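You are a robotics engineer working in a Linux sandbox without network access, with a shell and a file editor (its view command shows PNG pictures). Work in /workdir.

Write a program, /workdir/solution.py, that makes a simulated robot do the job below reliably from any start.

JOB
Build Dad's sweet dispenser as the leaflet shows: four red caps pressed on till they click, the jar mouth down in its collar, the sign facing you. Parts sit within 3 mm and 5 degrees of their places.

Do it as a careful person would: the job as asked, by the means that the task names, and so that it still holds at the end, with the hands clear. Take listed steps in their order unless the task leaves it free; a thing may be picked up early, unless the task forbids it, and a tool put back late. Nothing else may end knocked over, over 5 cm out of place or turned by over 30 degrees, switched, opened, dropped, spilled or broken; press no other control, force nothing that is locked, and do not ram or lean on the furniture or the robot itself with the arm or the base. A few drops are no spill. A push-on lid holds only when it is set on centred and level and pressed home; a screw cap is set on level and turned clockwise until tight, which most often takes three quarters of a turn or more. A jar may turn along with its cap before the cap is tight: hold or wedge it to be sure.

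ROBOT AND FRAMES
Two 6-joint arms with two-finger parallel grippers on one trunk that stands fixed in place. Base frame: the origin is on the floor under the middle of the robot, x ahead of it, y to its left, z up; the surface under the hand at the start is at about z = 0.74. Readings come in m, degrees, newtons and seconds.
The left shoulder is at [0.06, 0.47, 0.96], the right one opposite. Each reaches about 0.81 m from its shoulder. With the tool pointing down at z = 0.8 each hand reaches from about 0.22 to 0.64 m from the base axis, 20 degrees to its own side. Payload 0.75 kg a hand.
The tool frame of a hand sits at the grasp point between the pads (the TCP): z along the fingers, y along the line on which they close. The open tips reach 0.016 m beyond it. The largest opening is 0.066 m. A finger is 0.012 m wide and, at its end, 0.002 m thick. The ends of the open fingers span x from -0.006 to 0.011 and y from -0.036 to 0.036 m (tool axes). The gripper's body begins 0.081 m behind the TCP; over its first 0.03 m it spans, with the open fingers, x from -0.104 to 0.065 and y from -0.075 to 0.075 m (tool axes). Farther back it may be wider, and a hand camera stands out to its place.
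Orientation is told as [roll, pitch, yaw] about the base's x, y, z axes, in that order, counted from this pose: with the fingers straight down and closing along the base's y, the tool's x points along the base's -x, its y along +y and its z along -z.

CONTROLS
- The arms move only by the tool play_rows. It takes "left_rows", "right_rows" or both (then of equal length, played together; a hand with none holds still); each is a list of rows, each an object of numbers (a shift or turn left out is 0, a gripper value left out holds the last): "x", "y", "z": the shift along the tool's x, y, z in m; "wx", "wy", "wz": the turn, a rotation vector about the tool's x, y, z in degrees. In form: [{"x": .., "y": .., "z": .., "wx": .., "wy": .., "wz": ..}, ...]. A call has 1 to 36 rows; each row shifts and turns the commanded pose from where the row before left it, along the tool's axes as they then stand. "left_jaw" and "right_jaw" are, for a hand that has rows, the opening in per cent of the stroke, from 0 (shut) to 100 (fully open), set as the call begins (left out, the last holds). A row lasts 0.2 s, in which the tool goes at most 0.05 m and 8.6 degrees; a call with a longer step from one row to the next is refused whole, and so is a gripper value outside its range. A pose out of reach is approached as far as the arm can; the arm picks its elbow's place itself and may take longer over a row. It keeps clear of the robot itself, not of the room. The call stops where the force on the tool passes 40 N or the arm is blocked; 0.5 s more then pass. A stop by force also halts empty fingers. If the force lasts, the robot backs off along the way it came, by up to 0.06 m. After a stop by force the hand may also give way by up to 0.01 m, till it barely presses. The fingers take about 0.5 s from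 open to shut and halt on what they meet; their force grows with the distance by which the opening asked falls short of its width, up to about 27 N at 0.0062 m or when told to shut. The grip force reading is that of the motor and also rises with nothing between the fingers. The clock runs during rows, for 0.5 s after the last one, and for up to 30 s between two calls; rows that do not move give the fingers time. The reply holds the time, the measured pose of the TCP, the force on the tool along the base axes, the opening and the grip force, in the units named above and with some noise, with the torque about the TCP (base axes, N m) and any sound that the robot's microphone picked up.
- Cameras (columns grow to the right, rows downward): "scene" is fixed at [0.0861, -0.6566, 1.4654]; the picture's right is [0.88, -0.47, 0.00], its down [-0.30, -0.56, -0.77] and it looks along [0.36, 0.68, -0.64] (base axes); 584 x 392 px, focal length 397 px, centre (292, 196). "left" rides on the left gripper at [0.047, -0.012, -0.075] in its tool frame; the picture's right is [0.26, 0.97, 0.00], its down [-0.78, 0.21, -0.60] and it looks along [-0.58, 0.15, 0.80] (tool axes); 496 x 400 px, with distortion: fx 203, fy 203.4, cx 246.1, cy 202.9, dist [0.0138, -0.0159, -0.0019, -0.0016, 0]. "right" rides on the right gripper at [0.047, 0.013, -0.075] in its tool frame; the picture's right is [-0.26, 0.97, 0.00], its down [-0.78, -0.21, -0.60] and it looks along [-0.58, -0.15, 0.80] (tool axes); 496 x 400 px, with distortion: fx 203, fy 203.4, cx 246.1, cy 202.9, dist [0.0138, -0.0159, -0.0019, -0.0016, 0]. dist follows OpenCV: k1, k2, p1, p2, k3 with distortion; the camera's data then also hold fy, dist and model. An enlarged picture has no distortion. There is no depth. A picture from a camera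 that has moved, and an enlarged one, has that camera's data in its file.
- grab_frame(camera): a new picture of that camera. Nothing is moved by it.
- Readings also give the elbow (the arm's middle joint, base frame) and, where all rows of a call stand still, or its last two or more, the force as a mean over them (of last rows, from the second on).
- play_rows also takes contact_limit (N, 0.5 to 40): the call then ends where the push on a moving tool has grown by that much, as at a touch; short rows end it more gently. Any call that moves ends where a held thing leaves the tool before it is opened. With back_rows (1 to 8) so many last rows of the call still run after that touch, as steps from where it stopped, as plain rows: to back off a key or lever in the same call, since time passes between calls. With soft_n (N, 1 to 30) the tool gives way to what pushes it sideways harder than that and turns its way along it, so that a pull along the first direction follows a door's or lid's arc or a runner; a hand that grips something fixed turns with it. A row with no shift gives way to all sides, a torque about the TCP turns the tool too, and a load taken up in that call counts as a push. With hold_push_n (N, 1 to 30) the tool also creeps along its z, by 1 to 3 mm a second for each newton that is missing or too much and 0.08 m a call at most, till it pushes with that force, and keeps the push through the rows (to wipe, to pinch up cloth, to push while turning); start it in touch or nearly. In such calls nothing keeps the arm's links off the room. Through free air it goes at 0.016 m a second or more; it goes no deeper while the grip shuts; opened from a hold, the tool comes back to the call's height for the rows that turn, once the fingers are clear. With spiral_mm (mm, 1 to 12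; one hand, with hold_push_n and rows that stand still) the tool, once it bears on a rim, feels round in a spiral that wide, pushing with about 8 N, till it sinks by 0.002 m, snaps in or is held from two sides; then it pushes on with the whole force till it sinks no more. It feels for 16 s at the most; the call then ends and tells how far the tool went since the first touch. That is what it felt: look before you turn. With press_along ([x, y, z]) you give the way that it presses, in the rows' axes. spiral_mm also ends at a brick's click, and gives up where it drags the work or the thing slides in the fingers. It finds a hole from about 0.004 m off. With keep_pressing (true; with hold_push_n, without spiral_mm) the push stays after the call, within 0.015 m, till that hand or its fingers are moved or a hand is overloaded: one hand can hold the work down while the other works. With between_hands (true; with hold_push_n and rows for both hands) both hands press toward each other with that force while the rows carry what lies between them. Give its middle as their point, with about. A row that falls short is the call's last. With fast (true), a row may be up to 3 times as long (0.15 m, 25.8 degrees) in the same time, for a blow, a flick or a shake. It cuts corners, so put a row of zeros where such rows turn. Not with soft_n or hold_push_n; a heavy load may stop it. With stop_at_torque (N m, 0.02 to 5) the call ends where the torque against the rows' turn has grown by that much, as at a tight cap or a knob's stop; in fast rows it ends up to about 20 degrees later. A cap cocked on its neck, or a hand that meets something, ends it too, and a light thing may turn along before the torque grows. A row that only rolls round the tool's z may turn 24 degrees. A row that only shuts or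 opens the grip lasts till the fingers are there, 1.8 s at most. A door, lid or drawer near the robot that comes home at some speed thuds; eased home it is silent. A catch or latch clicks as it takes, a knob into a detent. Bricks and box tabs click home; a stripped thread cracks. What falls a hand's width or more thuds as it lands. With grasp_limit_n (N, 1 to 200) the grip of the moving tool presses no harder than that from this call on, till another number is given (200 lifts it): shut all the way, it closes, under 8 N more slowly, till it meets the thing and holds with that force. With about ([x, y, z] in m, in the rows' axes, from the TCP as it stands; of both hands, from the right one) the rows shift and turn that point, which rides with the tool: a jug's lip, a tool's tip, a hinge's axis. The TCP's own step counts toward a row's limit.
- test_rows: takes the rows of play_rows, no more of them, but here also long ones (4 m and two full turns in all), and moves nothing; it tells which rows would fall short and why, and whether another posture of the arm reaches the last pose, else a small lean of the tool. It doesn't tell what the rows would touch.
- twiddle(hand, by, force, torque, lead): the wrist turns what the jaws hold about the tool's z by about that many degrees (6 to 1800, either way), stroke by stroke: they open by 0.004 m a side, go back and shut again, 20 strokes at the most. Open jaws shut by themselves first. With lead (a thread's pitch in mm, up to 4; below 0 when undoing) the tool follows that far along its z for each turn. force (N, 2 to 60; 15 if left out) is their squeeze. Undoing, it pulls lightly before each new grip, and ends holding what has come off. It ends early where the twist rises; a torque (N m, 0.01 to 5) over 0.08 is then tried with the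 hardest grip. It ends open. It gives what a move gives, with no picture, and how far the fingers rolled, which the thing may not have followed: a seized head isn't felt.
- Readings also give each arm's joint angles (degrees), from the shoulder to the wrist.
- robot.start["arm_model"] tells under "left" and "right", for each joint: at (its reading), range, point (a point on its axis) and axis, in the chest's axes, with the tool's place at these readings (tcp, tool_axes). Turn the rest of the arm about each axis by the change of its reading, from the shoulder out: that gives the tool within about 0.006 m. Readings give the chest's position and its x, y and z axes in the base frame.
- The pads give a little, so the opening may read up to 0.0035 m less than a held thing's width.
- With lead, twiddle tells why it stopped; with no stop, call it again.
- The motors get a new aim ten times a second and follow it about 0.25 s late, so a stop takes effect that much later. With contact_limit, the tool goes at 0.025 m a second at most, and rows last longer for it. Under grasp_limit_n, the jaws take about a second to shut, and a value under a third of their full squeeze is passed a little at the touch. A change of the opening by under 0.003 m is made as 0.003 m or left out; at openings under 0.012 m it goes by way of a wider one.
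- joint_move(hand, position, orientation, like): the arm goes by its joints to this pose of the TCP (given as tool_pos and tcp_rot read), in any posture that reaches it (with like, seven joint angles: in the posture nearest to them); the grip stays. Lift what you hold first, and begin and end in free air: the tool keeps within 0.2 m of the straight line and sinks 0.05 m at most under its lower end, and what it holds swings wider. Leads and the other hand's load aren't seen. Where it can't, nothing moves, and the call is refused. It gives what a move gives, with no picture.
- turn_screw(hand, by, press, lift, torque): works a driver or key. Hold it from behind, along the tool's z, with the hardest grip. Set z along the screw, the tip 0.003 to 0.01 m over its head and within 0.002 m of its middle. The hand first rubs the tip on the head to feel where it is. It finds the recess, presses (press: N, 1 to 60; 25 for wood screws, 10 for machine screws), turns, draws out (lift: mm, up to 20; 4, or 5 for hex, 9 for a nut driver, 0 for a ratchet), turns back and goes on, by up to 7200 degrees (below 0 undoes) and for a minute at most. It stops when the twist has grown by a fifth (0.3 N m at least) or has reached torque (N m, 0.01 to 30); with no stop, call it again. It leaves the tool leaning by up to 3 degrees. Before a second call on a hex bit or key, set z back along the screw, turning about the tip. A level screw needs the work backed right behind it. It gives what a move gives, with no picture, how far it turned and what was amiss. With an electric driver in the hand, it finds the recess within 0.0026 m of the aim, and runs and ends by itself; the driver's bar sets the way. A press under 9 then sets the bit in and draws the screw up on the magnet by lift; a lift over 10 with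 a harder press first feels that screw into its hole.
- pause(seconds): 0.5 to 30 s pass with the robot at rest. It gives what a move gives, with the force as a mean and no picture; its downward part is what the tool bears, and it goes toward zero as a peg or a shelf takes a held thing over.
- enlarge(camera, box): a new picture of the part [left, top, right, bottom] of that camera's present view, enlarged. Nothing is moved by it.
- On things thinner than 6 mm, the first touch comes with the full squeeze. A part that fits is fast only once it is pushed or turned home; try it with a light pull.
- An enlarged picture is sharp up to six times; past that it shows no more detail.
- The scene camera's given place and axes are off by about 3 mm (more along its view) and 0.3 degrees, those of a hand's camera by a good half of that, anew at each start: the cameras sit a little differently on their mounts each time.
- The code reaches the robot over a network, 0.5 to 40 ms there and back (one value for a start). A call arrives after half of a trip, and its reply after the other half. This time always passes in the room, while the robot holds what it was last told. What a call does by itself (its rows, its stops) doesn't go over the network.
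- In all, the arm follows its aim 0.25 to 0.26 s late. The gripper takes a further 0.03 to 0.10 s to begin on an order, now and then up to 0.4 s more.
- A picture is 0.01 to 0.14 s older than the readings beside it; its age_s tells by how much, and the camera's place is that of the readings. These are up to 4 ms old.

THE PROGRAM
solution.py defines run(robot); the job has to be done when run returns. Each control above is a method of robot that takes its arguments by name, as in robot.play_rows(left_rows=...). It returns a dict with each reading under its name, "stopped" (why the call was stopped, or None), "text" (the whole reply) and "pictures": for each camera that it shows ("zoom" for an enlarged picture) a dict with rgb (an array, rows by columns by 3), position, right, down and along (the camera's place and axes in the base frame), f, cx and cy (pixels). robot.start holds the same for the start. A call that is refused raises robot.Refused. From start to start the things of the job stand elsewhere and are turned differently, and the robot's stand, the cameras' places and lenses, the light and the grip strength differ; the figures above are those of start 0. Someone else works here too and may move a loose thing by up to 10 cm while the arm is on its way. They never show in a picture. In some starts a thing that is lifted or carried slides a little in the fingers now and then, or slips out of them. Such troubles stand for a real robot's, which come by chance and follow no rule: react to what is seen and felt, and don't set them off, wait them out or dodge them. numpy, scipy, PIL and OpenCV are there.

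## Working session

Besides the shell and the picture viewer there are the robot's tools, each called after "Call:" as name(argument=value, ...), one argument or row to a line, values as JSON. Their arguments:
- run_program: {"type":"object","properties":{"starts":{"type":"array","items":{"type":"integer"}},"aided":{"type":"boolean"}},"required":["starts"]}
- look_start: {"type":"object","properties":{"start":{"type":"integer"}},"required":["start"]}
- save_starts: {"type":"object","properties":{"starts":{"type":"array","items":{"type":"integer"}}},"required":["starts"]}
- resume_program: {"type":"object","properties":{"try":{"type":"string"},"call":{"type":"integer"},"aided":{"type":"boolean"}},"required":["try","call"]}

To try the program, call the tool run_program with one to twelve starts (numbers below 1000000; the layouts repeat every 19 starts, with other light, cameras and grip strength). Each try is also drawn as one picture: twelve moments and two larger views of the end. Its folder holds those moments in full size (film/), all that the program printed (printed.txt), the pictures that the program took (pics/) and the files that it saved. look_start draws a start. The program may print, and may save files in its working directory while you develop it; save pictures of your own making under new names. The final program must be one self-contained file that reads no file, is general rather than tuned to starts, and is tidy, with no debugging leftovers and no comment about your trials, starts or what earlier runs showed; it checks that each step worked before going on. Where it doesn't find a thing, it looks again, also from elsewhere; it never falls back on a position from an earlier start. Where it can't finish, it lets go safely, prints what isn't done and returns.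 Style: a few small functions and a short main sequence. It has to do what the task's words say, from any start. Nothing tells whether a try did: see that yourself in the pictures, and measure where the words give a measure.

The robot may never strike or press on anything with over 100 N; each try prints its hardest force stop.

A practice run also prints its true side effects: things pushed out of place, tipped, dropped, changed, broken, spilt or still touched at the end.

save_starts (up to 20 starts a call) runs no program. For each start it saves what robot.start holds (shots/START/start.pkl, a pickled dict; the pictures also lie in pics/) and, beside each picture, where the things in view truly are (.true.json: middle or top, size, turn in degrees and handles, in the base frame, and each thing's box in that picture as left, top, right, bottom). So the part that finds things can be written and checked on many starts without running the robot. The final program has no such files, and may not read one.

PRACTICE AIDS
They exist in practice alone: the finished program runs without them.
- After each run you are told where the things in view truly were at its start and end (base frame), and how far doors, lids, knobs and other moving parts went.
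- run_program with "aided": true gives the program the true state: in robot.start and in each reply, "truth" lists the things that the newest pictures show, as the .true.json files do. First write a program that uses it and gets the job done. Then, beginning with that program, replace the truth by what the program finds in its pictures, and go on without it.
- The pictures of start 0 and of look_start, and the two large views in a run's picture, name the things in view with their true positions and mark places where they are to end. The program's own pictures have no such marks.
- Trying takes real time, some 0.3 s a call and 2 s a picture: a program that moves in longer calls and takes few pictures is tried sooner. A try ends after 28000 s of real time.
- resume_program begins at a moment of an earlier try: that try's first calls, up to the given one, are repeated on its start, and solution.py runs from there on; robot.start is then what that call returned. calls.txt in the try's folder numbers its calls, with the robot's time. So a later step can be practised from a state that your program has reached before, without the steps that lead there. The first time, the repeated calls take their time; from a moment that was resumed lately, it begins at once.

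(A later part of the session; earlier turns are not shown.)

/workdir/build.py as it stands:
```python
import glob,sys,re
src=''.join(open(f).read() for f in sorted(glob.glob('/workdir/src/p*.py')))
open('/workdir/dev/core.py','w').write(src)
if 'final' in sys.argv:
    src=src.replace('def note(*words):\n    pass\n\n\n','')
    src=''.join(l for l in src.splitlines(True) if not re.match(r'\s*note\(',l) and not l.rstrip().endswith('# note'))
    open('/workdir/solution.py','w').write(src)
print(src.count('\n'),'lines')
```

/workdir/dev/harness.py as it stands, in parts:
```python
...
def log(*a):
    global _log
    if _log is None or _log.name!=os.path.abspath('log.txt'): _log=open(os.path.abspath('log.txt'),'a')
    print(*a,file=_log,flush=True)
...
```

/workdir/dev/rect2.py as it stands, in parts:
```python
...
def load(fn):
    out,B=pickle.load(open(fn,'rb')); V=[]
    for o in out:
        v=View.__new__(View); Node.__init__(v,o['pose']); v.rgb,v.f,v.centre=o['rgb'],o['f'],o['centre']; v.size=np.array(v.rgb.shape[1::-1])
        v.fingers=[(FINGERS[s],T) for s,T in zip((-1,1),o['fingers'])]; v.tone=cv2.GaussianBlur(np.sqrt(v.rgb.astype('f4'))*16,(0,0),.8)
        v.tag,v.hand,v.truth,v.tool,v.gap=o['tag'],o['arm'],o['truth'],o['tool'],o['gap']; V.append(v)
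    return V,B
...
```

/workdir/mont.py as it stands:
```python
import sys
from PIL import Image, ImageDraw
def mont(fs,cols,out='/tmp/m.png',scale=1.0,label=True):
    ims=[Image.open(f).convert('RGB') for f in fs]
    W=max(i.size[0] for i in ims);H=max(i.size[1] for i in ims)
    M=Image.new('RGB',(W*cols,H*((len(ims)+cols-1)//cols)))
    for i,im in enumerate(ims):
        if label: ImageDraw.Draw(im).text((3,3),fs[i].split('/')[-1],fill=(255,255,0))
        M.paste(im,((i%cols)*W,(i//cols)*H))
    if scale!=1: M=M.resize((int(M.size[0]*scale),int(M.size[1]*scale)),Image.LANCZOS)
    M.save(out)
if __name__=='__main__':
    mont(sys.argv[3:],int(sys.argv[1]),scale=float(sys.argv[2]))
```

```bash
cd /workdir; for s in 162 163 164 165 166 167 168 169; do echo == $s; grep -E "^CMP (before|after|final)" runs/059_start$s/log.txt | cut -c5-120; done
```

```text
== 162
before 751 est [ 0.5 -0.3  0.5] true [ 26.  -25.1   1. ] plate [ 25.  -25.1] tilt 1
after 762 est [ 0.4 -0.1  0.5] true [ 26.  -25.1   1. ] plate [ 26.  -25.1] tilt 1
final 768 est [ 0.  0. -0.] true [ 26.  -24.1   0. ] plate [ 25.  -25.1] tilt 0
before 807 est [-0.6  0.9  0.4] true [ 27.  -24.1   1. ] plate [ 26.  -25.1] tilt 1
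after 807 est [-0.6  0.9  0.4] true [ 27.  -24.1   1. ] plate [ 26.  -25.1] tilt 1
final 813 est [0. 0. 0.] true [ 26.  -24.1   0. ] plate [ 26.  -25.1] tilt 0
before 851 est [-0.6  1.   0.2] true [ 27.  -24.1   1. ] plate [ 26.  -25.1] tilt 1
after 859 est [-0.5  1.2  0.2] true [ 27.  -24.1   1. ] plate [ 26.  -25.1] tilt 1
final 865 est [ 0.  0. -0.] true [ 26.  -25.1   0. ] plate [ 26.  -25.1] tilt 0
== 163
before 741 est [0.7 0.7 0.6] true [ 27.  -26.5   1. ] plate [ 26.  -25.5] tilt 1
after 741 est [0.7 0.7 0.6] true [ 27.  -26.5   1. ] plate [ 26.  -25.5] tilt 1
final 747 est [-0.  0.  0.] true [ 26.  -26.5   0. ] plate [ 26.  -25.5] tilt 0
before 783 est [-0.1  0.7  1.1] true [ 28.  -25.5   2. ] plate [ 26.  -25.5] tilt 0
after 783 est [-0.1  0.7  1.1] true [ 28.  -25.5   2. ] plate [ 26.  -25.5] tilt 0
final 789 est [0. 0. 0.] true [ 27.  -25.5   0. ] plate [ 26.  -25.5] tilt 0
before 826 est [-0.7  2.   0.7] true [ 28.  -24.5   1. ] plate [ 26.  -24.5] tilt 1
after 847 est [-0.9  1.2  0.4] true [ 27.  -25.5   1. ] plate [ 26.  -26.5] tilt 1
final 853 est [-0. -0. -0.] true [ 27.  -27.5   0. ] plate [ 26.  -26.5] tilt 0
== 164
before 781 est [-0.1  0.2  1.4] true [ 26. -24.   2.] plate [ 25. -25.] tilt 1
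after 800 est [-0.6  0.8  0.2] true [ 27. -22.   1.] plate [ 26. -24.] tilt 1
final 806 est [ 0. -0. -0.] true [ 26. -23.   0.] plate [ 26. -24.] tilt 0
before 856 est [ 0.5 -0.1  0.9] true [ 28. -26.   1.] plate [ 26. -26.] tilt 1
after 880 est [0.6 0.1 0.4] true [ 28. -29.   1.] plate [ 26. -28.] tilt 1
final 886 est [ 0. -0. -0.] true [ 27. -26.   0.] plate [ 26. -26.] tilt 0
before 927 est [0.7 0.3 1.4] true [ 28. -28.   2.] plate [ 27. -27.] tilt 1
after 951 est [1.1 0.1 0.9] true [ 27. -30.   1.] plate [ 26. -28.] tilt 1
final 957 est [0. 0. 0.] true [ 27. -27.   1.] plate [ 26. -26.] tilt 0
== 165
before 741 est [ 1.  -0.9  1.5] true [ 26.  -25.5   2. ] plate [ 26.  -24.5] tilt 0
after 755 est [-0.1 -0.   0.9] true [ 26.  -24.5   2. ] plate [ 26.  -24.5] tilt 0
final 761 est [-0.  0. -0.] true [ 26.  -23.5   0. ] plate [ 26.  -24.5] tilt 0
before 814 est [0.2 1.3 0.4] true [ 27.  -26.5   1. ] plate [ 26.  -26.5] tilt 0
after 838 est [0.5 1.7 0.5] true [ 27.  -27.5   1. ] plate [ 26.  -26.5] tilt 0
final 844 est [0. 0. 0.] true [ 26.  -26.5   0. ] plate [ 26.  -26.5] tilt 0
before 882 est [0.4 1.2 0.8] true [ 28.  -25.5   1. ] plate [ 26.  -24.5] tilt 1
after 905 est [1.1 1.1 0.4] true [ 28.9 -29.5   2. ] plate [ 26.9 -28.5] tilt 1
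final 911 est [-0. -0.  0.] true [ 26.  -26.5   0. ] plate [ 26.  -25.5] tilt 0
== 166
before 751 est [-0.7  2.4  1.2] true [ 30. -23.   2.] plate [ 27. -24.] tilt 3
after 775 est [-0.4  2.9  3.2] true [ 31. -24.   2.] plate [ 29. -24.] tilt 1
final 781 est [ 0.  0. -0.] true [ 26. -24.   0.] plate [ 25. -24.] tilt 0
before 838 est [-0.5  1.8  0.6] true [ 28. -24.   1.] plate [ 26. -24.] tilt 1
after 838 est [-0.5  1.8  0.6] true [ 28. -24.   1.] plate [ 26. -24.] tilt 1
final 844 est [0. 0. 0.] true [ 26. -25.   0.] plate [ 26. -24.] tilt 0
before 897 est [-0.4  1.7  1. ] true [ 27. -24.   1.] plate [ 26. -24.] tilt 0
after 914 est [-0.3  1.3  0.4] true [ 28. -24.   1.] plate [ 26. -24.] tilt 1
final 920 est [-0.  0. -0.] true [ 27. -24.   0.] plate [ 26. -24.] tilt 0
== 167
before 833 est [0.2 0.1 1.4] true [ 27.  -24.1   2. ] plate [ 27.  -24.1] tilt 1
after 833 est [0.2 0.1 1.4] true [ 27.  -24.1   2. ] plate [ 27.  -24.1] tilt 1
final 839 est [-0.  0. -0.] true [ 27.  -24.1   0. ] plate [ 26.  -24.1] tilt 0
before 919 est [1.9 2.1 0.4] true [ 27.1 -28.1   1. ] plate [ 26.1 -26.1] tilt 1
after 940 est [1.6 1.7 0.2] true [ 28.1 -28.    1. ] plate [ 27.1 -26.1] tilt 1
final 946 est [-0.  0. -0.] true [ 28.1 -27.    0. ] plate [ 26.1 -26.1] tilt 0
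before 983 est [-0.   1.8  1. ] true [ 29.1 -27.    1. ] plate [ 28.1 -26. ] tilt 1
after 1007 est [0.4 1.7 0.6] true [ 27.2 -31.1   1. ] plate [ 26.2 -29.1] tilt 0
final 1013 est [-0. -0.  0.] true [ 27.1 -27.1   0. ] plate [ 27.1 -26.1] tilt 0
== 168
before 797 est [-1.1 -0.4  1.5] true [ 25. -25.   1.] plate [ 24. -26.] tilt 1
after 797 est [-1.1 -0.4  1.5] true [ 25. -25.   1.] plate [ 24. -26.] tilt 1
final 803 est [-0. -0.  0.] true [ 26. -25.   0.] plate [ 24. -26.] tilt 0
before 836 est [0.9 1.4 1.2] true [ 28. -27.   2.] plate [ 26. -26.] tilt 1
after 836 est [0.9 1.4 1.2] true [ 28. -27.   2.] plate [ 26. -26.] tilt 1
final 842 est [ 0.  0. -0.] true [ 27. -27.   0.] plate [ 26. -26.] tilt 0
before 921 est [0.8 1.1 1.6] true [ 28. -28.   2.] plate [ 27. -27.] tilt 1
after 945 est [1.6 0.8 0.9] true [ 28. -28.   1.] plate [ 27. -26.] tilt 2
final 951 est [-0.  0.  0.] true [ 28. -26.   0.] plate [ 26. -26.] tilt 0
== 169
before 901 est [-0.2  0.   0.8] true [ 23.2 -25.6   1. ] plate [ 23.2 -25.6] tilt 2
after 901 est [-0.2  0.   0.8] true [ 23.2 -25.6   1. ] plate [ 23.2 -25.6] tilt 2
final 907 est [-0. -0.  0.] true [ 23.  -26.6   0. ] plate [ 24.2 -25.8] tilt 0
before 947 est [-1.3  0.3  1.4] true [ 24.2 -25.8   2. ] plate [ 24.  -26.8] tilt 3
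after 971 est [-2.1  0.2  2. ] true [ 24.  -26.8   3. ] plate [ 23.7 -28.8] tilt 4
final 977 est [ 0.  0. -0.] true [ 23.2 -25.6   0. ] plate [ 23.2 -25.6] tilt 0
before 1018 est [-0.5  0.1  0.9] true [ 23.2 -25.6   1. ] plate [ 24.2 -25.8] tilt 2
after 1040 est [-0.9  0.2  1.2] true [ 24.  -26.8   2. ] plate [ 23.9 -27.8] tilt 3
final 1046 est [0. 0. 0.] true [ 23.2 -25.6   0. ] plate [ 24.2 -25.8] tilt 0
```

```bash
cd /workdir; grep -nE "STUCK|== state|plan |drag" runs/059_start169/log.txt | cut -c1-150 | head -70; cat dev/rewatch.py; cat dev/lv.py; grep -n "def rounded" -A6 src/p1_geo.py
```

```text
19:== state survey call 53 time 106.1 143.3 cpu 33
20:#53 plan drag right 1.4 49 [   0.    -6.6    5.3 -116.4 -116.4  -20.5] [366.2 -54.6 770.   -0.    0.  -90.7]
24:#61  drag 1 [ 558.3 -100.5  770.2   -0.    -0.   -92.1] [-18.   4.  -0.] 0.1 [ 8.2 -4.9 -0.4] 49.1
26:#63  drag True [541.1 -99.7 770.5  -0.1   0.2 -93.1] [-29.9   9.7  -0. ] 0.3 [ 11.6 -12.2  -1.2] 49.1
27:#64  drag 1 [519.1 -91.7 770.5  -0.   -0.  -92.7] [-30.7  13.   -0. ] 1.4 [ 14.2 -14.5  -1. ] 49.4
29:#66  drag True [500.1 -83.4 770.9  -0.1   0.2 -92. ] [-26.7   9.   -0. ] 1.1 [ 14.  -13.2  -0.7] 49.4
30:#67  drag 1 [479.6 -78.3 770.9  -0.   -0.  -91.2] [-25.7   4.7  -0. ] 0.5 [ 14.1 -12.   -0.3] 49.4
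32:#69  drag True [459.8 -74.7 771.2  -0.1   0.2 -91.2] [-23.3   3.6  -0. ] -0.1 [ 12.6 -11.3  -0.1] 49.4
33:#70  drag 1 [443.7 -70.  771.2  -0.   -0.  -91. ] [-21.5   4.   -0. ] -0.0 [13.7 -9.8  0.2] 49.4
35:#72  drag True [424.9 -66.6 771.4  -0.1   0.2 -90.9] [-23.5   3.3  -0. ] -0.1 [13.4 -9.   0.2] 49.4
36:#73  drag 1 [406.4 -63.2 771.4  -0.   -0.  -90.9] [-22.6   3.9  -0. ] -0.1 [13.  -8.8  0.7] 49.4
38:#75  drag True [389.4 -59.1 771.7  -0.1   0.1 -91. ] [-22.1   4.5  -0. ] 0.1 [13.6 -8.3  0.9] 49.1
39:#76  drag 1 [371.4 -54.5 771.7  -0.   -0.  -90.9] [-23.2   4.5  -0. ] 0.3 [14.2 -7.3  1. ] 49.4
41:#78  drag True [365.  -54.  771.8  -0.1   0.2 -90.4] [-5.2 -0.1 -0. ] 0.2 [11.8 -6.7  0.9] 49.1
43:== state base call 83 time 106.1 185.0 cpu 36
44:#83 plan chute left True 7.0 [   0.   -27.9   22.  -110.4  110.4   29.6]
51:#97 STUCK the base is not where it was
54:#111 plan chute left False 8.9 [  -0.3  -28.    22.4 -110.4  110.3   29.7]
55:#111 STUCK no clear way for the left arm
56:#117 plan chute left False 8.9 [  -0.3  -28.    22.4 -110.4  110.3   29.7]
72:#138 plan chute right True 0.8 [   0.   -29.9   21.3 -122.  -122.   -10.7]
114:== state chute call 180 time 342.6 376.7 cpu 56
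115:#180 plan right side board left False 5.8 [   0.     3.    83.   127.3 -127.3    0. ]
133:#210 plan right side board right True 1.1 [   0.     6.6   81.3  116.4 -116.4   20.5]
183:== state right_side_board call 260 time 471.1 525.6 cpu 63
184:#260 plan left side board left False 6.3 [   0.    -4.9   82.3 -122.  -122.   -10.7]
204:#291 plan left side board right True 2.1 [   0.    -8.1   80.  -110.4 -110.4  -29.6]
249:== state left_side_board call 335 time 617.0 660.4 cpu 70
250:#335 plan drum left False 12.0 [ -2.6   0.    9.3 177.3   0.   31.3]
269:#365 plan drum right True 6.9 [  7.   0.  11.   0. 180.   0.]
324:== state drum call 421 time 759.7 869.1 cpu 80
325:#421 plan acrylic pane right True 1.3 [ -6.6   0.   55.8 177.3   0.   31.3]
409:== state acrylic_pane call 498 time 909.0 1002.9 cpu 89
410:#498 plan back panel right True 5.2 [   8.1    0.    54.5   -0.  -150.    -0. ]
469:== state back_panel call 554 time 1037.0 1098.5 cpu 94
470:#554 plan top plate right True 2.8 [   0.    -6.6   29.3 -116.4 -116.4  -20.5]
520:== state top_plate call 604 time 1135.1 1194.0 cpu 98
521:#604 plan cap 1 right True 4.3 [   0.8   -0.5   21.9 -166.5   44.6   29.4]
566:== state cap_1 call 649 time 1226.9 1271.9 cpu 101
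567:#649 plan cap 2 right True 7.3 [   4.7   -1.3   20.8  -22.2 -168.6   -1.9]
605:#686 STUCK the cap 2 does not go in
606:#693 plan cap 2 right False 14.5 [   9.5   -2.5   15.9  -18.5 -139.3   -4.4]
622:#713 plan cap 2 right True 8.3 [  0.9   0.2  21.9 173.3  22.8 -30.5]
671:== state cap_2 call 761 time 1462.7 1474.9 cpu 112
672:#761 plan cap 3 right True 4.8 [ -0.9   0.   21.9   0.  160.   -0. ]
725:== state cap_3 call 814 time 1553.9 1566.1 cpu 117
726:#814 plan cap 4 right True 0.5 [   2.4    4.2   20.8   85.6 -148.2    7.5]
773:== state cap_4 call 861 time 1598.2 1643.9 cpu 120
774:#861 plan jar right True 2.5 [   0.    -8.1   82.  -110.4 -110.4  -29.6]
828:#907 plan jar right True 2.5 [   0.    -8.1   82.  -110.4 -110.4  -29.6]
916:#977 plan jar right True 2.4 [   0.    -8.1   82.  -110.4 -110.4  -29.6]
1003:== state jar call 1046 time 1852.5 1929.8 cpu 141
1004:#1046 plan dish left True 5.3 [   2.4   -9.    23.   -88.3 -115.   -32.1]
1053:== state dish call 1094 time 2010.2 1965.8 cpu 146
1054:#1094 plan sign right True 0.6 [  15.9    0.    43.3   -0.  -170.    -0. ]
1098:== state sign call 1138 time 2049.2 2084.3 cpu 150
1117:== state review call 1148 time 2101.8 2108.7 cpu 152
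from lv import *
from dry import Fake
def scene(v,which='prior'):
    b=Bench(Fake(1)); P=getattr(v,which)
    b.base.put(P['base'])
    for t in b.trays: t.put(P[t.name])
    for p in b.parts:
        if p.name in P:
            T=P[p.name]; p.put(T)
            if any(norm(six(inv(s.pose)@T))<2 for s in b.seats(p)) and p.name!=v.load: p.put(T,b.base)
    return b
def replay(run,pairs,hold0=None):
    C=None
    for n in pairs:
        V=[lv(glob.glob('/workdir/runs/%s*/v/%03d.pkl'%(run,k))[0]) for k in (n,n+1)]
        b=scene(V[0]); a=[x for x in b.arms if x.name==V[0].hand][0]; part=[p for p in b.parts if p.name==V[0].load][0]
        a.local=V[0].tool; a.load=part; a.hold.local=pose(PAD)
        if C is None: C=inv(a.pose)@part.pose; C=hold0(C) if hold0 else C
        part.put(a.pose@C,a.hold)
        if n!=pairs[0] and carry: a.hold.local=H
        it=iter(V); a.picture=a.other.picture=lambda *x,**k:next(it); a.other.watching=True
        seat=min(b.seats(part),key=lambda s:norm(six(inv(s.pose)@part.pose)[3:])); out=[]
        core.note=lambda *x:out.append(x)
        watch(b,a,seat); H=a.hold.local
        print(n,[x[1] for x in out if 'in hand' in x[0]][0],six(inv(pose(PAD))@H),'at',six(inv(seat.pose)@part.pose))
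def planar(C):
    y=C[1,:3]; k=np.argmax(abs(y)); want=np.sign(y[k])*Y; have=C[:3,k]; ax=np.degrees(np.cross(have,want)); return pose(PAD,ax)@pose(-PAD)@C
if __name__=='__main__':
  for carry,sp in ((0,(3,1,3,1,3,1)),(0,(3,.5,3,.12,3,.12)),(1,(3,.5,3,.12,3,.12)),(1,(1.5,.3,1.5,.08,1.5,.08))):
    core.IN_HAND=sp; print(carry,sp); replay('034',[249,252,263,268,284,299,308],planar)
import pickle,sys,glob; sys.path.insert(0,'/workdir/dev')
from harness import *
from truthy import true_things
from rect2 import rectify
from rect import paste
def lv(fn):
    o=pickle.load(open(fn,'rb')); v=View.__new__(View); Node.__init__(v,o['pose']); v.rgb,v.f,v.centre=o['rgb'],o['f'],o['centre']; v.size=np.array(v.rgb.shape[1::-1])
    v.fingers=[(FINGERS[s],T) for s,T in zip((-1,1),o['fingers'])]; v.tone=cv2.GaussianBlur(np.sqrt(v.rgb.astype('f4'))*16,(0,0),.8)
    v.other_arm=list(zip([FINGERS[-1],FINGERS[1],PALM,LOWER_ARM],o.get('other',[])))
    v.logs=np.log(cv2.GaussianBlur(v.rgb.astype(np.float32),(0,0),1.5)+6)
    v.tag,v.hand,v.truth,v.tool,v.gap,v.prior,v.post,v.load=[o[k] for k in('tag','arm','truth','tool','gap','prior','post','load')]; return v
109:def rounded(half, radius, z):
110-    """A ring of corners: a square with round corners at height z."""
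111-    a = np.radians((np.arange(4)[:, None] * 90 + np.linspace(0, 90, 6)).ravel())
112-    sx, sy = np.repeat([1, -1, -1, 1], 6), np.repeat([1, 1, -1, -1], 6)
113-    return np.c_[sx * (half - radius) + radius * np.cos(a), sy * (half - radius) + radius * np.sin(a), np.full(24, z)]
114-
115-
```

View /workdir/runs/059_start169/film.png

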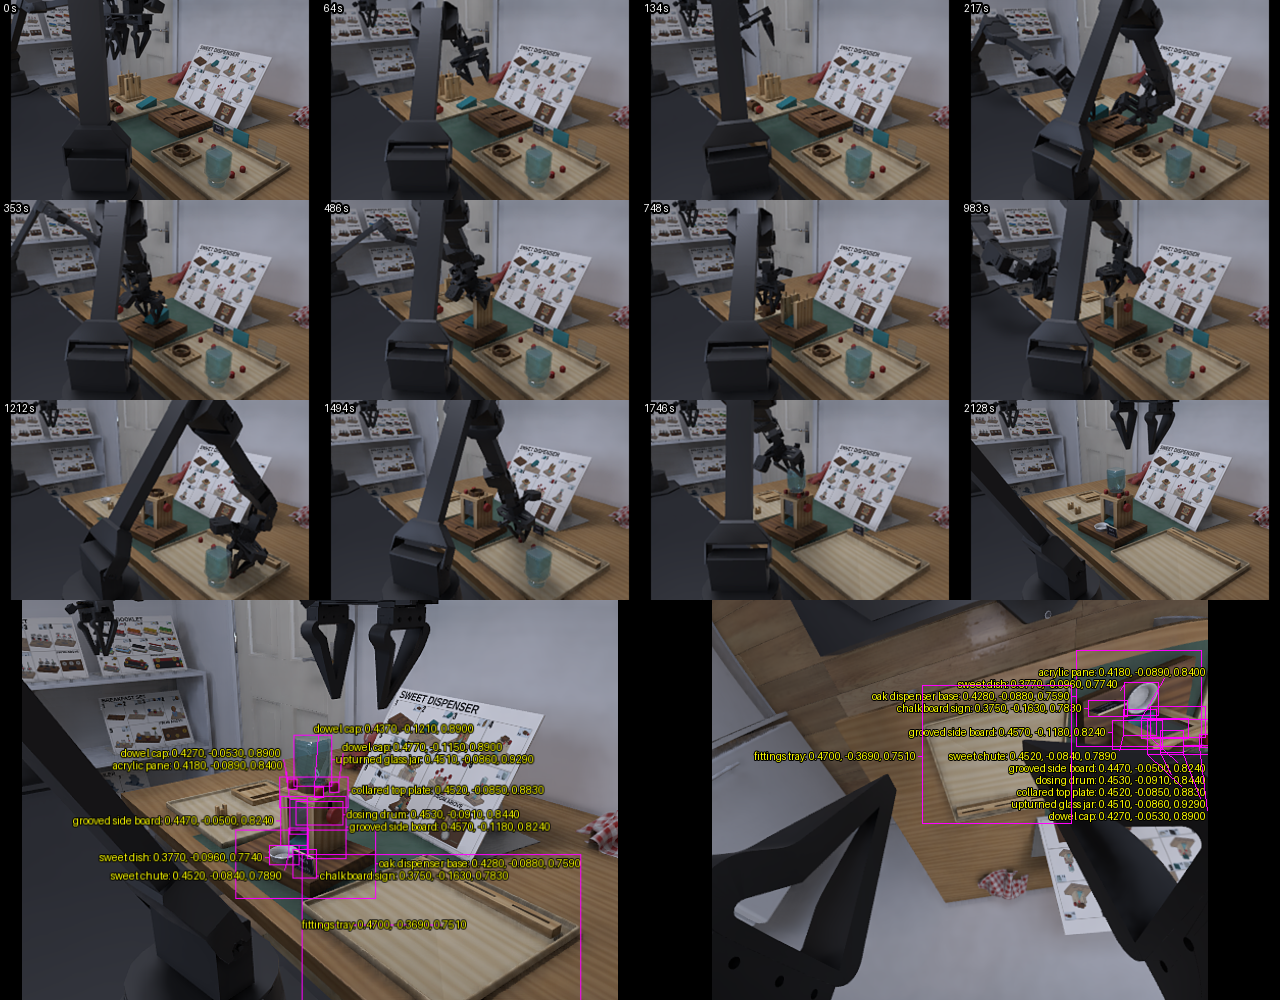

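```bash
cd /workdir && cp src_bak_057/p7_job.py src/p7_job.py && python3 build.py; grep -nE "STUCK|== state (base|chute)|plan drag" runs/059_start16[25]/log.txt | cut -c1-170; grep -n "def base_goal" -A14 src/p*.py | cut -d- -f3-; grep -n "def riding" -B1 -A5 src/p*.py | cut -d- -f3-; grep -n "def park" -A12 src/p*.py | cut -d- -f3-; grep -n "^def fit" -A50 src/p4_see.py | cut -d- -f2- | cut -c1-160
```

```text
1959 lines
runs/059_start162/log.txt:20:#55 plan drag right 13.7 7.4 [   4.    -2.    17.5  -76.4 -132.3  -20.5] [406.9  -6.5 770.   -0.   -0.  -89.3]
runs/059_start162/log.txt:41:#83 plan drag right 0.4 49 [   0.    -4.9    6.3 -122.  -122.   -10.7] [406.9  -6.5 770.    0.    0.  -89.3]
runs/059_start162/log.txt:47:== state base call 97 time 108.0 206.8 cpu 37
runs/059_start162/log.txt:95:== state chute call 143 time 287.2 239.7 cpu 39
runs/059_start162/log.txt:936:#954 STUCK the sign does not sit right
runs/059_start165/log.txt:20:#54 plan drag right 4.9 49 [   0.    -8.1    4.  -110.4 -110.4  -29.6] [365.   15.  770.   -0.    0.  -89.1]
runs/059_start165/log.txt:22:#57 STUCK the base is not where it was
runs/059_start165/log.txt:25:#70 plan drag left 0.3 49 [   0.    -4.9    6.3 -122.  -122.   -10.7] [365.   15.  770.   -0.   -0.  -89.1]
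runs/059_start165/log.txt:39:== state base call 93 time 229.3 172.0 cpu 45
runs/059_start165/log.txt:84:== state chute call 135 time 288.5 253.1 cpu 47
src/p6_grip.py:203:def base_goal(bench):
    """The base's pose at the front of the mat, square to the trays, and the middle of the gap between them."""
    left, right = [apply(tray.pose, (150 * side, -145, 0)) for tray, side in zip(bench.trays, (1, -1))]
    middle, play = (left + right) / 2, max(0, (left[1] - right[1]) / 2 - 113)
    yaw = np.mean([yaw_of(tray.pose) for tray in bench.trays])
    y = np.clip(15, middle[1] - play, middle[1] + play)
    return flat(max(365, middle[0] + 30), y, TABLE + BASE_THICK, yaw), middle[1]

src/p5_plan.py:22:    def riding(self, root):
        """The base or a tray, and the parts that sit in it."""
        return [t for t in self.known() if root in t.chain()]

    def loose(self):
        """The parts that are not yet in the dispenser."""
src/p5_plan.py:143:def park(bench, arm):
    T = flat(270, 430 * arm.side, 1120) @ DOWN
    if norm(arm.pose[:3, 3] - T[:3, 3]) > 30:
        travel(bench, arm, T)


def lookout(arm, point, distance, lean, sideways, roll):
    """The tool pose whose camera sees a point past the fingers, leaning towards the shoulder and sideways."""
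    away = point - arm.shoulder[:3, 3]
    T = flat(*point, np.degrees(np.arctan2(away[1], away[0]))) @ pose(turn=(sideways, -lean, 0)) @ DOWN
    return T @ pose((0, 0, -distance), Z * roll) @ pose(turn=Y * 16) @ pose(-arm.eye[:3, 3])


116:def fit(views, things, loose, others=(), blurs=(5, 4, 3, 2, 1.5, 1.2, 1.2)):
    """Move the loose nodes (node: six spreads) until the things' edges lie on those of the views.

    One thing in one view counts as TRUST measurements at most, as its errors go together. Gives the agreement.
    """
    nodes, moved = list(loose), np.zeros(6 * len(loose))
    stiffness = np.concatenate([1 / np.square(loose[n]) for n in nodes])
    for stage, blur in enumerate(blurs):
        if stage % 3 == 0:
            edges = [Edges(v, t, list(others) or things) for v in views for t in things]
        H, g = np.diag(stiffness), -stiffness * moved
        for e in (e for e in edges if len(e.ids) >= 5):
            offsets, weights, gradient = e.measure(blur)
            points, J = apply(e.thing.pose, e.thing.shape.points[e.ids]), np.zeros((len(offsets), len(g)))
            for k, node in enumerate(nodes):
                sign, T = (node in e.thing.chain()) - (node is e.view), node.pose
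                if sign:
                    lever = np.radians(np.cross(points - T[:3, 3], gradient))
                    J[:, 6 * k:6 * k + 6] = sign * np.c_[gradient @ T[:3, :3], lever @ T[:3, :3]]
            weights = weights / max(1.0, weights.sum() / TRUST) / max(1.0, blur / 1.5) ** 2
            H, g = H + J.T @ (J * weights[:, None]), g + J.T @ (weights * offsets)
        step = np.linalg.solve(H, g)
        moved += step
        for k, node in enumerate(nodes):
            node.local = node.local @ from_six(step[6 * k:6 * k + 6])
    return agreement(edges)


def rank_poses(view, thing, turns, shifts, spread, count):
    """The poses, each one of the turns moved by one of the shifts, that suit the picture best."""
    maps, hidden, colour = view.edge_maps(spread), view.finger_mask(), thing.kind.colour(view.logs)
    shape, moves, found = thing.shape, (shifts @ view.pose[:3, :3]).astype(np.float32), []

    def mean_at(values, points, weights, moves):
        pixels = view.project(points.astype(np.float32)[None] + moves[:, None]) + 0.5
        u, v = [np.clip(pixels[..., k], 0, view.size[k] - 1).astype(int) for k in (0, 1)]
        seen = (view.inside(pixels) & ~hidden[v, u]) * weights
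        return (values(v, u) * seen).sum(1) / np.maximum(seen.sum(1), 0.6 * weights.sum())

    for T in turns:
        C = inv(view.pose) @ T
        tinted = mean_at(lambda v, u: colour[v, u], apply(C, thing.kind.patches), np.ones(len(thing.kind.patches)), moves)
        kept = np.flatnonzero(tinted > 0.25)
        if len(kept):
            ids = shape.outline(inv(C)[:3, 3] - shifts[kept].mean(0) @ T[:3, :3], 160)
            P = apply(C, shape.points[ids])
            normals, scale = view.normals(P + moves[kept].mean(0), shape.along[ids] @ C[:3, :3].T)
            heading = np.round(np.arctan2(normals[:, 1], normals[:, 0]) * HEADINGS / np.pi).astype(int) % HEADINGS
            score = mean_at(lambda v, u: maps[heading, v, u], P, shape.length[ids] * scale, moves[kept]) * (0.4 + 0.6 * tinted[kept])
            found += [(score[k], pose(shifts[kept[k]]) @ T) for k in np.argsort(-score)[:2]]
    return [T for _, T in sorted(found, key=lambda f: -f[0])[:count]]
```

```bash
cd /workdir && grep -E "^CMP (watch|before)" runs/059_start163/log.txt | head -6; ls runs/059_start163/v | grep -E "^7[234].\.jpg"; python3 mont.py 1 1.3 runs/059_start163/v/740.jpg runs/059_start163/v/741.jpg
```

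```text
CMP watch 722 est [-2.6 -4.7 33.4] true [ 20.  -23.3  34. ] plate [ 25.  -25.4] tilt 1
CMP watch 725 est [ 2.9  2.4 23.9] true [ 27.9 -28.5  24. ] plate [ 25.  -25.4] tilt 0
CMP watch 735 est [ 0.6  1.7 10.2] true [ 28.  -25.5  11. ] plate [ 26.  -25.5] tilt 1
CMP watch 741 est [0.7 0.7 0.6] true [ 27.  -26.5   1. ] plate [ 26.  -25.5] tilt 1
CMP before 741 est [0.7 0.7 0.6] true [ 27.  -26.5   1. ] plate [ 26.  -25.5] tilt 1
CMP watch 761 est [ 0.  -1.5 36.1] true [ 24.  -25.4  36. ] plate [ 26.  -25.5] tilt 1
721.jpg
722.jpg
724.jpg
725.jpg
734.jpg
735.jpg
740.jpg
741.jpg
746.jpg
747.jpg
```

View /tmp/m.png

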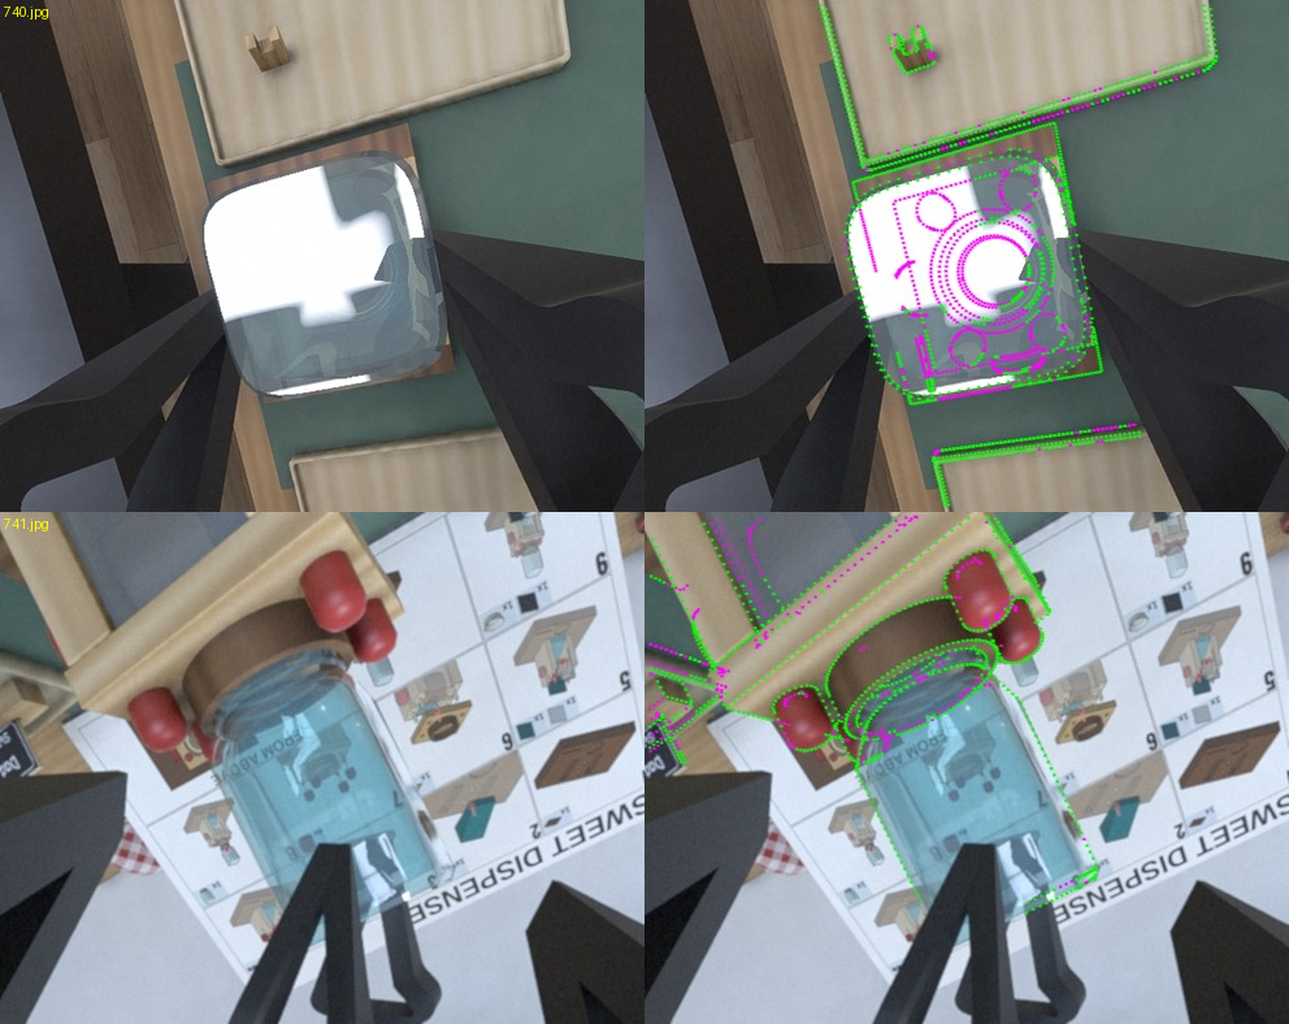

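```bash
cd /workdir && sed -n 60,115p src/p4_see.py; grep -n "^def align" -A28 src/p5_plan.py | cut -d- -f2-; grep -nE "^(NEARLY|AT_REST|WIDE|TRUST)|NEARLY =|TRUST" src/p*.py | head; python3 - <<'E'
import re,numpy as np
np.set_printoptions(precision=2,suppress=True)
A=[]
for s in range(162,170):
    k=0;R=[]
    for l in open(f'/workdir/runs/059_start{s}/log.txt'):
        if l.startswith('CMP final'): k+=1
        if l.startswith('CMP watch') and 'est' in l:
            e,t,p=[np.array(x.split(),float) for x in re.findall(r'\[(.*?)\]',l)]
            tr=np.array([-(t[1]+25),t[0]-25,t[2]]); pl=np.array([-(p[1]+25),p[0]-25]); R.append(np.r_[k,e[2],tr-e,pl])
    R=np.array(R); A.append(R); print(s,'high',R[R[:,1]>15,2:].mean(0),'low',R[R[:,1]<15,2:].mean(0))
A=np.vstack(A)
for m in (A[:,1]>15,A[:,1]<15): print(m.sum(),A[m,2:].mean(0),A[m,2:].std(0),'rel plate',(A[m,2:4]-A[m,5:]).mean(0),(A[m,2:4]-A[m,5:]).std(0))
E
```

```text
        power, heading = np.sqrt(np.hypot(xx - yy, 2 * xy)), np.arctan2(2 * xy, xx - yy) / 2
        power = np.maximum(power - 1, 0)
        disc = cv2.getStructuringElement(cv2.MORPH_ELLIPSE, (2 * int(spread) + 1,) * 2)
        maps = [cv2.dilate(power / (power + 3) * np.cos(heading - k * np.pi / HEADINGS) ** 16, disc) for k in range(HEADINGS)]
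        return np.array([cv2.GaussianBlur(m, (0, 0), 0.3 + spread / 2) for m in maps])

    def tinted(self, thing):
        """How well the picture has a thing's colour where it stands."""
        pixels = self.project(apply(inv(self.pose) @ thing.pose, thing.kind.patches))
        u, v = pixels[self.inside(pixels)].round().astype(int).T
        return thing.kind.colour(self.logs[v, u]).sum() / max(len(u), 1)

    def finger_mask(self):
        mask = np.zeros(self.rgb.shape[:2], np.uint8)
        for shape, T in self.fingers:
            points = apply(T, np.vstack([shape.points, shape.corners]))
            pixels = np.clip(self.project(points[points[:, 2] > 5]), -2e4, 2e4)
            cv2.fillConvexPoly(mask, cv2.convexHull(pixels.astype(np.int32)), 1)
        return mask > 0


class Edges:
    """The points on a thing's edges that a view shows."""

    def __init__(self, view, thing, others):
        self.view, self.thing = view, thing
        C = inv(view.pose) @ thing.pose
        ids = thing.shape.outline(inv(C)[:3, 3])
        blockers = [t for t in others if t is not thing and t.local is not None and not t.kind.clear]
        self.ids = ids[view.shows(apply(C, thing.shape.points[ids]), blockers)]
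        self.shown = len(self.ids) / max(len(ids), 1)

    def measure(self, blur):
        """Offsets to the nearest edges of the picture, their weights, and their gradients in the room."""
        view, shape = self.view, self.thing.shape
        C = inv(view.pose) @ self.thing.pose
        P = apply(C, shape.points[self.ids])
        normals, scale = view.normals(P, shape.along[self.ids] @ C[:3, :3].T)
        self.pixels = view.project(P)
        offsets, strength = view.edges_near(self.pixels, normals, int(2.2 * blur + 2))
        merit = strength / (strength + 4) * np.exp(-offsets**2 / (2 * blur**2))
        best = (np.arange(len(P)), merit.argmax(1))
        self.share = np.minimum(shape.length[self.ids] * scale, 8) / 8
        self.support = np.clip(((strength * np.exp(-offsets**2 / 2.5)).max(1) - 1.3) / 2.2, 0, 1)
        gradient = np.c_[normals, -(normals * P[:, :2]).sum(1) / P[:, 2]] * view.f / P[:, 2:]
        return offsets[best], merit[best] * self.share, gradient @ view.pose[:3, :3].T


def agreement(edges):
    """The part of these model edges that the pictures bear out."""
    edges = [e for e in edges if len(e.ids) >= 5]
    for e in edges:
        e.measure(1.2)
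    return float(sum((e.support * e.share).sum() for e in edges) / (sum(e.share.sum() for e in edges) + 1))


379:def align(bench, view, root, node, spreads):
    """Move a node until a view shows the base or a tray, with what sits in it, in place; False if it is not seen."""
    results = [(SURE, node.local)]
    for blurs in (WIDE[3:], WIDE):
        if max(score for score, _ in results) < 0.85:
            node.local = results[0][1]
            things = [t for t in bench.riding(root) if not t.kind.clear]
            results.append((fit([view], things, {node: spreads}, bench.known(), blurs), node.local))
    score, node.local = max(results, key=lambda result: result[0])
    note("  align", np.array([r[0] for r in results[1:]]) * 10, six(inv(results[0][1]) @ node.local))
    return score > SURE
src/p4_see.py:4:HEADINGS, TRUST = 12, 20
src/p4_see.py:119:    One thing in one view counts as TRUST measurements at most, as its errors go together. Gives the agreement.
src/p4_see.py:135:            weights = weights / max(1.0, weights.sum() / TRUST) / max(1.0, blur / 1.5) ** 2
src/p5_plan.py:241:NEARLY = (1.5, 1.5, 1, 0.3, 0.3, 1)
src/p5_plan.py:242:AT_REST = (2, 2, 1.5, 0.3, 0.3, 0.5)
src/p5_plan.py:243:WIDE = (18, 13, 10, 7, 5, 3, 2, 1.5, 1.2)
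162 high [-0.28 -0.55  0.58  0.47 -0.3 ] low [-0.48  1.02  0.58  0.    0.8 ]
163 high [0.73 0.48 0.33 0.47 0.67] low [0.56 1.2  0.57 0.5  1.  ]
164 high [-0.28  0.62  0.67  0.    0.5 ] low [0.87 1.61 0.52 1.06 1.  ]
165 high [0.63 0.97 0.43 0.47 0.71] low [0.96 1.36 0.61 0.75 1.18]
166 high [ 0.    1.24  0.59 -0.22  0.67] low [-0.83  1.65  0.28 -0.92  1.38]
167 high [ 1.34 -0.71 -0.44  0.7   0.88] low [2.06 0.98 0.36 1.48 1.55]
168 high [ 0.19  0.17 -0.18  0.53  0.53] low [1.19 1.3  0.14 1.17 0.92]
169 high [ 0.3  -1.17  0.72  0.4  -1.1 ] low [ 1.92 -1.35  0.46  1.67 -1.21]
69 [0.32 0.18 0.26 0.35 0.41] [0.9  1.32 0.73 0.61 0.76] rel plate [-0.03 -0.23] [0.68 1.25]
103 [0.82 1.02 0.44 0.74 0.86] [1.61 1.23 0.4  1.31 0.98] rel plate [0.07 0.16] [0.57 0.77]
```

```bash
cd /workdir/dev && cat > jar59.py <<'E'
from lv import *
import re
A=[]
for s in range(162,170):
    L=[l for l in open(f'/workdir/runs/059_start{s}/log.txt') if l.startswith('CMP') and 'est' in l]
    for i,l in enumerate(L):
        if not l.startswith('CMP before'): continue
        out=[]
        for m in (L[i-2],l):
            o=pickle.load(open(f'/workdir/runs/059_start{s}/v/{int(m.split()[2])-1}.pkl','rb')); P=o['post']; T=inv(P['base'])@P['jar']
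            e,t,p=[np.array(x.split(),float) for x in re.findall(r'\[(.*?)\]',m)]
            out.append(np.r_[T[:3,3]-[0,25,111.9],np.degrees(T[:2,2]),-(p[1]+25),p[0]-25])
        aft=[x for x in L[i:] if x.startswith('CMP after')][0]; fin=[x for x in L[i:] if x.startswith('CMP final')][0]
        e,t,p=[np.array(x.split(),float) for x in re.findall(r'\[(.*?)\]',fin)]
        f=np.r_[-(t[1]+25),t[0]-25,-(p[1]+25),p[0]-25]; A.append(np.r_[out[0],out[1],f])
        print(s,o['arm'][0],'mid',out[0],'end',out[1],'centred' if aft.split()[2]!=l.split()[2] else '       ','final',f)
A=np.array(A); np.set_printoptions(precision=2); print(A.mean(0)); print(A.std(0))
E
python3 jar59.py
```

```text
162 r mid [ 0.81 -3.09  8.68 -0.51  1.44  0.1   0.  ] end [ 0.71 -0.67  0.48 -0.27  0.41  0.1   0.  ] centred final [-0.9  1.   0.1  0. ]
162 r mid [ 0.35 -2.63  9.59 -0.42  2.11  0.1   1.  ] end [-0.11  0.08  0.46 -0.6   1.    0.1   1.  ]         final [-0.9  1.   0.1  1. ]
162 r mid [-0.78 -0.07  9.3   0.24  1.33 -0.9   1.  ] end [-0.68  0.35  0.2   0.13  0.77  0.1   1.  ] centred final [0.1 1.  0.1 1. ]
163 r mid [ 0.31  0.1  10.21  0.34  1.98  0.5   1.  ] end [ 0.28 -0.38  0.62  0.46  1.33  0.5   1.  ]         final [1.5 1.  0.5 1. ]
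163 r mid [ 1.28 -1.79 10.02 -1.06  1.72  0.5   1.  ] end [ 0.18  0.02  1.14 -0.28  0.83  0.5   1.  ]         final [0.5 2.  0.5 1. ]
163 r mid [ 2.41 -0.97  8.24 -1.82  1.95  0.5   1.  ] end [-0.3   0.61  0.76 -0.5   1.64 -0.5   1.  ] centred final [2.5 2.  1.5 1. ]
164 r mid [-0.85  0.39  9.53 -0.79  1.03 -0.    1.  ] end [ 0.86 -0.24  1.36 -1.1   0.49 -0.    0.  ] centred final [-2.  1. -1.  1.]
164 l mid [-1.57 -0.97 10.74  1.1   0.7  -0.    1.  ] end [-0.14 -1.12  0.9   0.77  1.21  1.    1.  ] centred final [1. 2. 1. 1.]
164 l mid [ 1.07 -1.78  7.98  0.75  0.33  1.    1.  ] end [-0.74  1.4   1.46  1.74 -1.31  2.    2.  ] centred final [2. 2. 1. 1.]
165 r mid [ 0.92 -3.2  10.52 -0.99  1.93  0.5   1.  ] end [ 1.39 -2.01  1.49 -0.47  1.37 -0.5   1.  ] centred final [-1.5  1.  -0.5  1. ]
165 l mid [-2.04 -0.09  8.98  1.14  1.55  0.5   1.  ] end [-0.79  1.46  0.41  1.23 -0.16  1.5   1.  ] centred final [1.5 1.  1.5 1. ]
165 l mid [-2.   -1.82  9.86  1.75  1.86 -0.5   1.  ] end [-0.96 -0.03  0.79  1.67  1.52 -0.5   1.  ] centred final [1.5 1.  0.5 1. ]
166 r mid [-0.63  0.09  7.65 -0.15  2.64 -0.    1.  ] end [-1.07 -0.08  1.28  0.47  2.94 -1.    2.  ] centred final [-1.  1. -1.  0.]
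166 r mid [-0.17 -1.08  2.17 -0.37  2.27 -1.    1.  ] end [-0.33  0.22  0.61 -0.23  1.86 -1.    1.  ]         final [-0.  1. -1.  1.]
166 r mid [-0.15  0.2   8.45 -0.61  1.25 -2.    1.  ] end [-0.39  1.33  1.02 -0.01  0.47 -1.    1.  ] centred final [-1.  2. -1.  1.]
167 r mid [ 1.53 -0.85  6.24 -1.16  1.49  0.1   1.  ] end [ 0.52 -0.26  1.38 -0.42  0.45 -0.9   2.  ]         final [-0.9  2.  -0.9  1. ]
167 l mid [-0.85  1.66  9.13  1.1   1.22  1.1   1.1 ] end [1.45 0.95 0.43 0.55 1.42 1.1  1.1 ] centred final [2.  3.1 1.1 1.1]
167 l mid [-0.19 -0.88  9.5  -0.29  1.05  1.1   1.1 ] end [-1.37  2.35  0.99  1.62 -0.68  1.    3.1 ] centred final [2.1 2.1 1.1 2.1]
168 r mid [ 0.19 -1.01  8.9  -1.23  0.11 -0.    0.  ] end [ 0.06 -0.58  1.47 -1.42  0.28  1.   -1.  ]         final [-0.  1.  1. -1.]
168 l mid [-1.65  0.16 11.07  1.66  1.7   1.    1.  ] end [ 0.39 -0.42  1.28  0.67  2.16  1.    1.  ]         final [2. 2. 1. 1.]
168 l mid [ 0.17  0.99 10.33  1.28  0.62  1.    1.  ] end [-0.49  0.83  1.6   1.54  0.29  2.    2.  ] centred final [1. 3. 1. 1.]
169 r mid [ 0.06  0.68  8.58  0.22  0.16  0.8  -0.8 ] end [-0.28 -0.4   0.83  0.04  0.53  0.6  -1.8 ]         final [ 1.6 -2.   0.8 -0.8]
169 r mid [-0.66 -1.68  9.44  0.03  1.53  1.6  -2.  ] end [-0.87 -1.09  1.44 -0.48  1.65  1.8  -1.  ] centred final [ 0.6 -1.8  0.6 -1.8]
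169 r mid [-1.04 -2.03  9.73 -0.46  1.77  0.6  -1.8 ] end [-0.21 -0.95  0.91 -0.41  1.29  0.8  -0.8 ] centred final [ 0.6 -1.8  0.8 -0.8]
[-0.15 -0.82  8.95 -0.01  1.41  0.28  0.61 -0.12  0.06  0.97  0.2   0.91  0.4   0.82  0.51  1.15  0.37  0.62]
[1.11 1.25 1.76 0.96 0.65 0.78 0.88 0.72 0.96 0.41 0.87 0.9  0.93 1.09 1.28 1.3  0.82 0.87]
```

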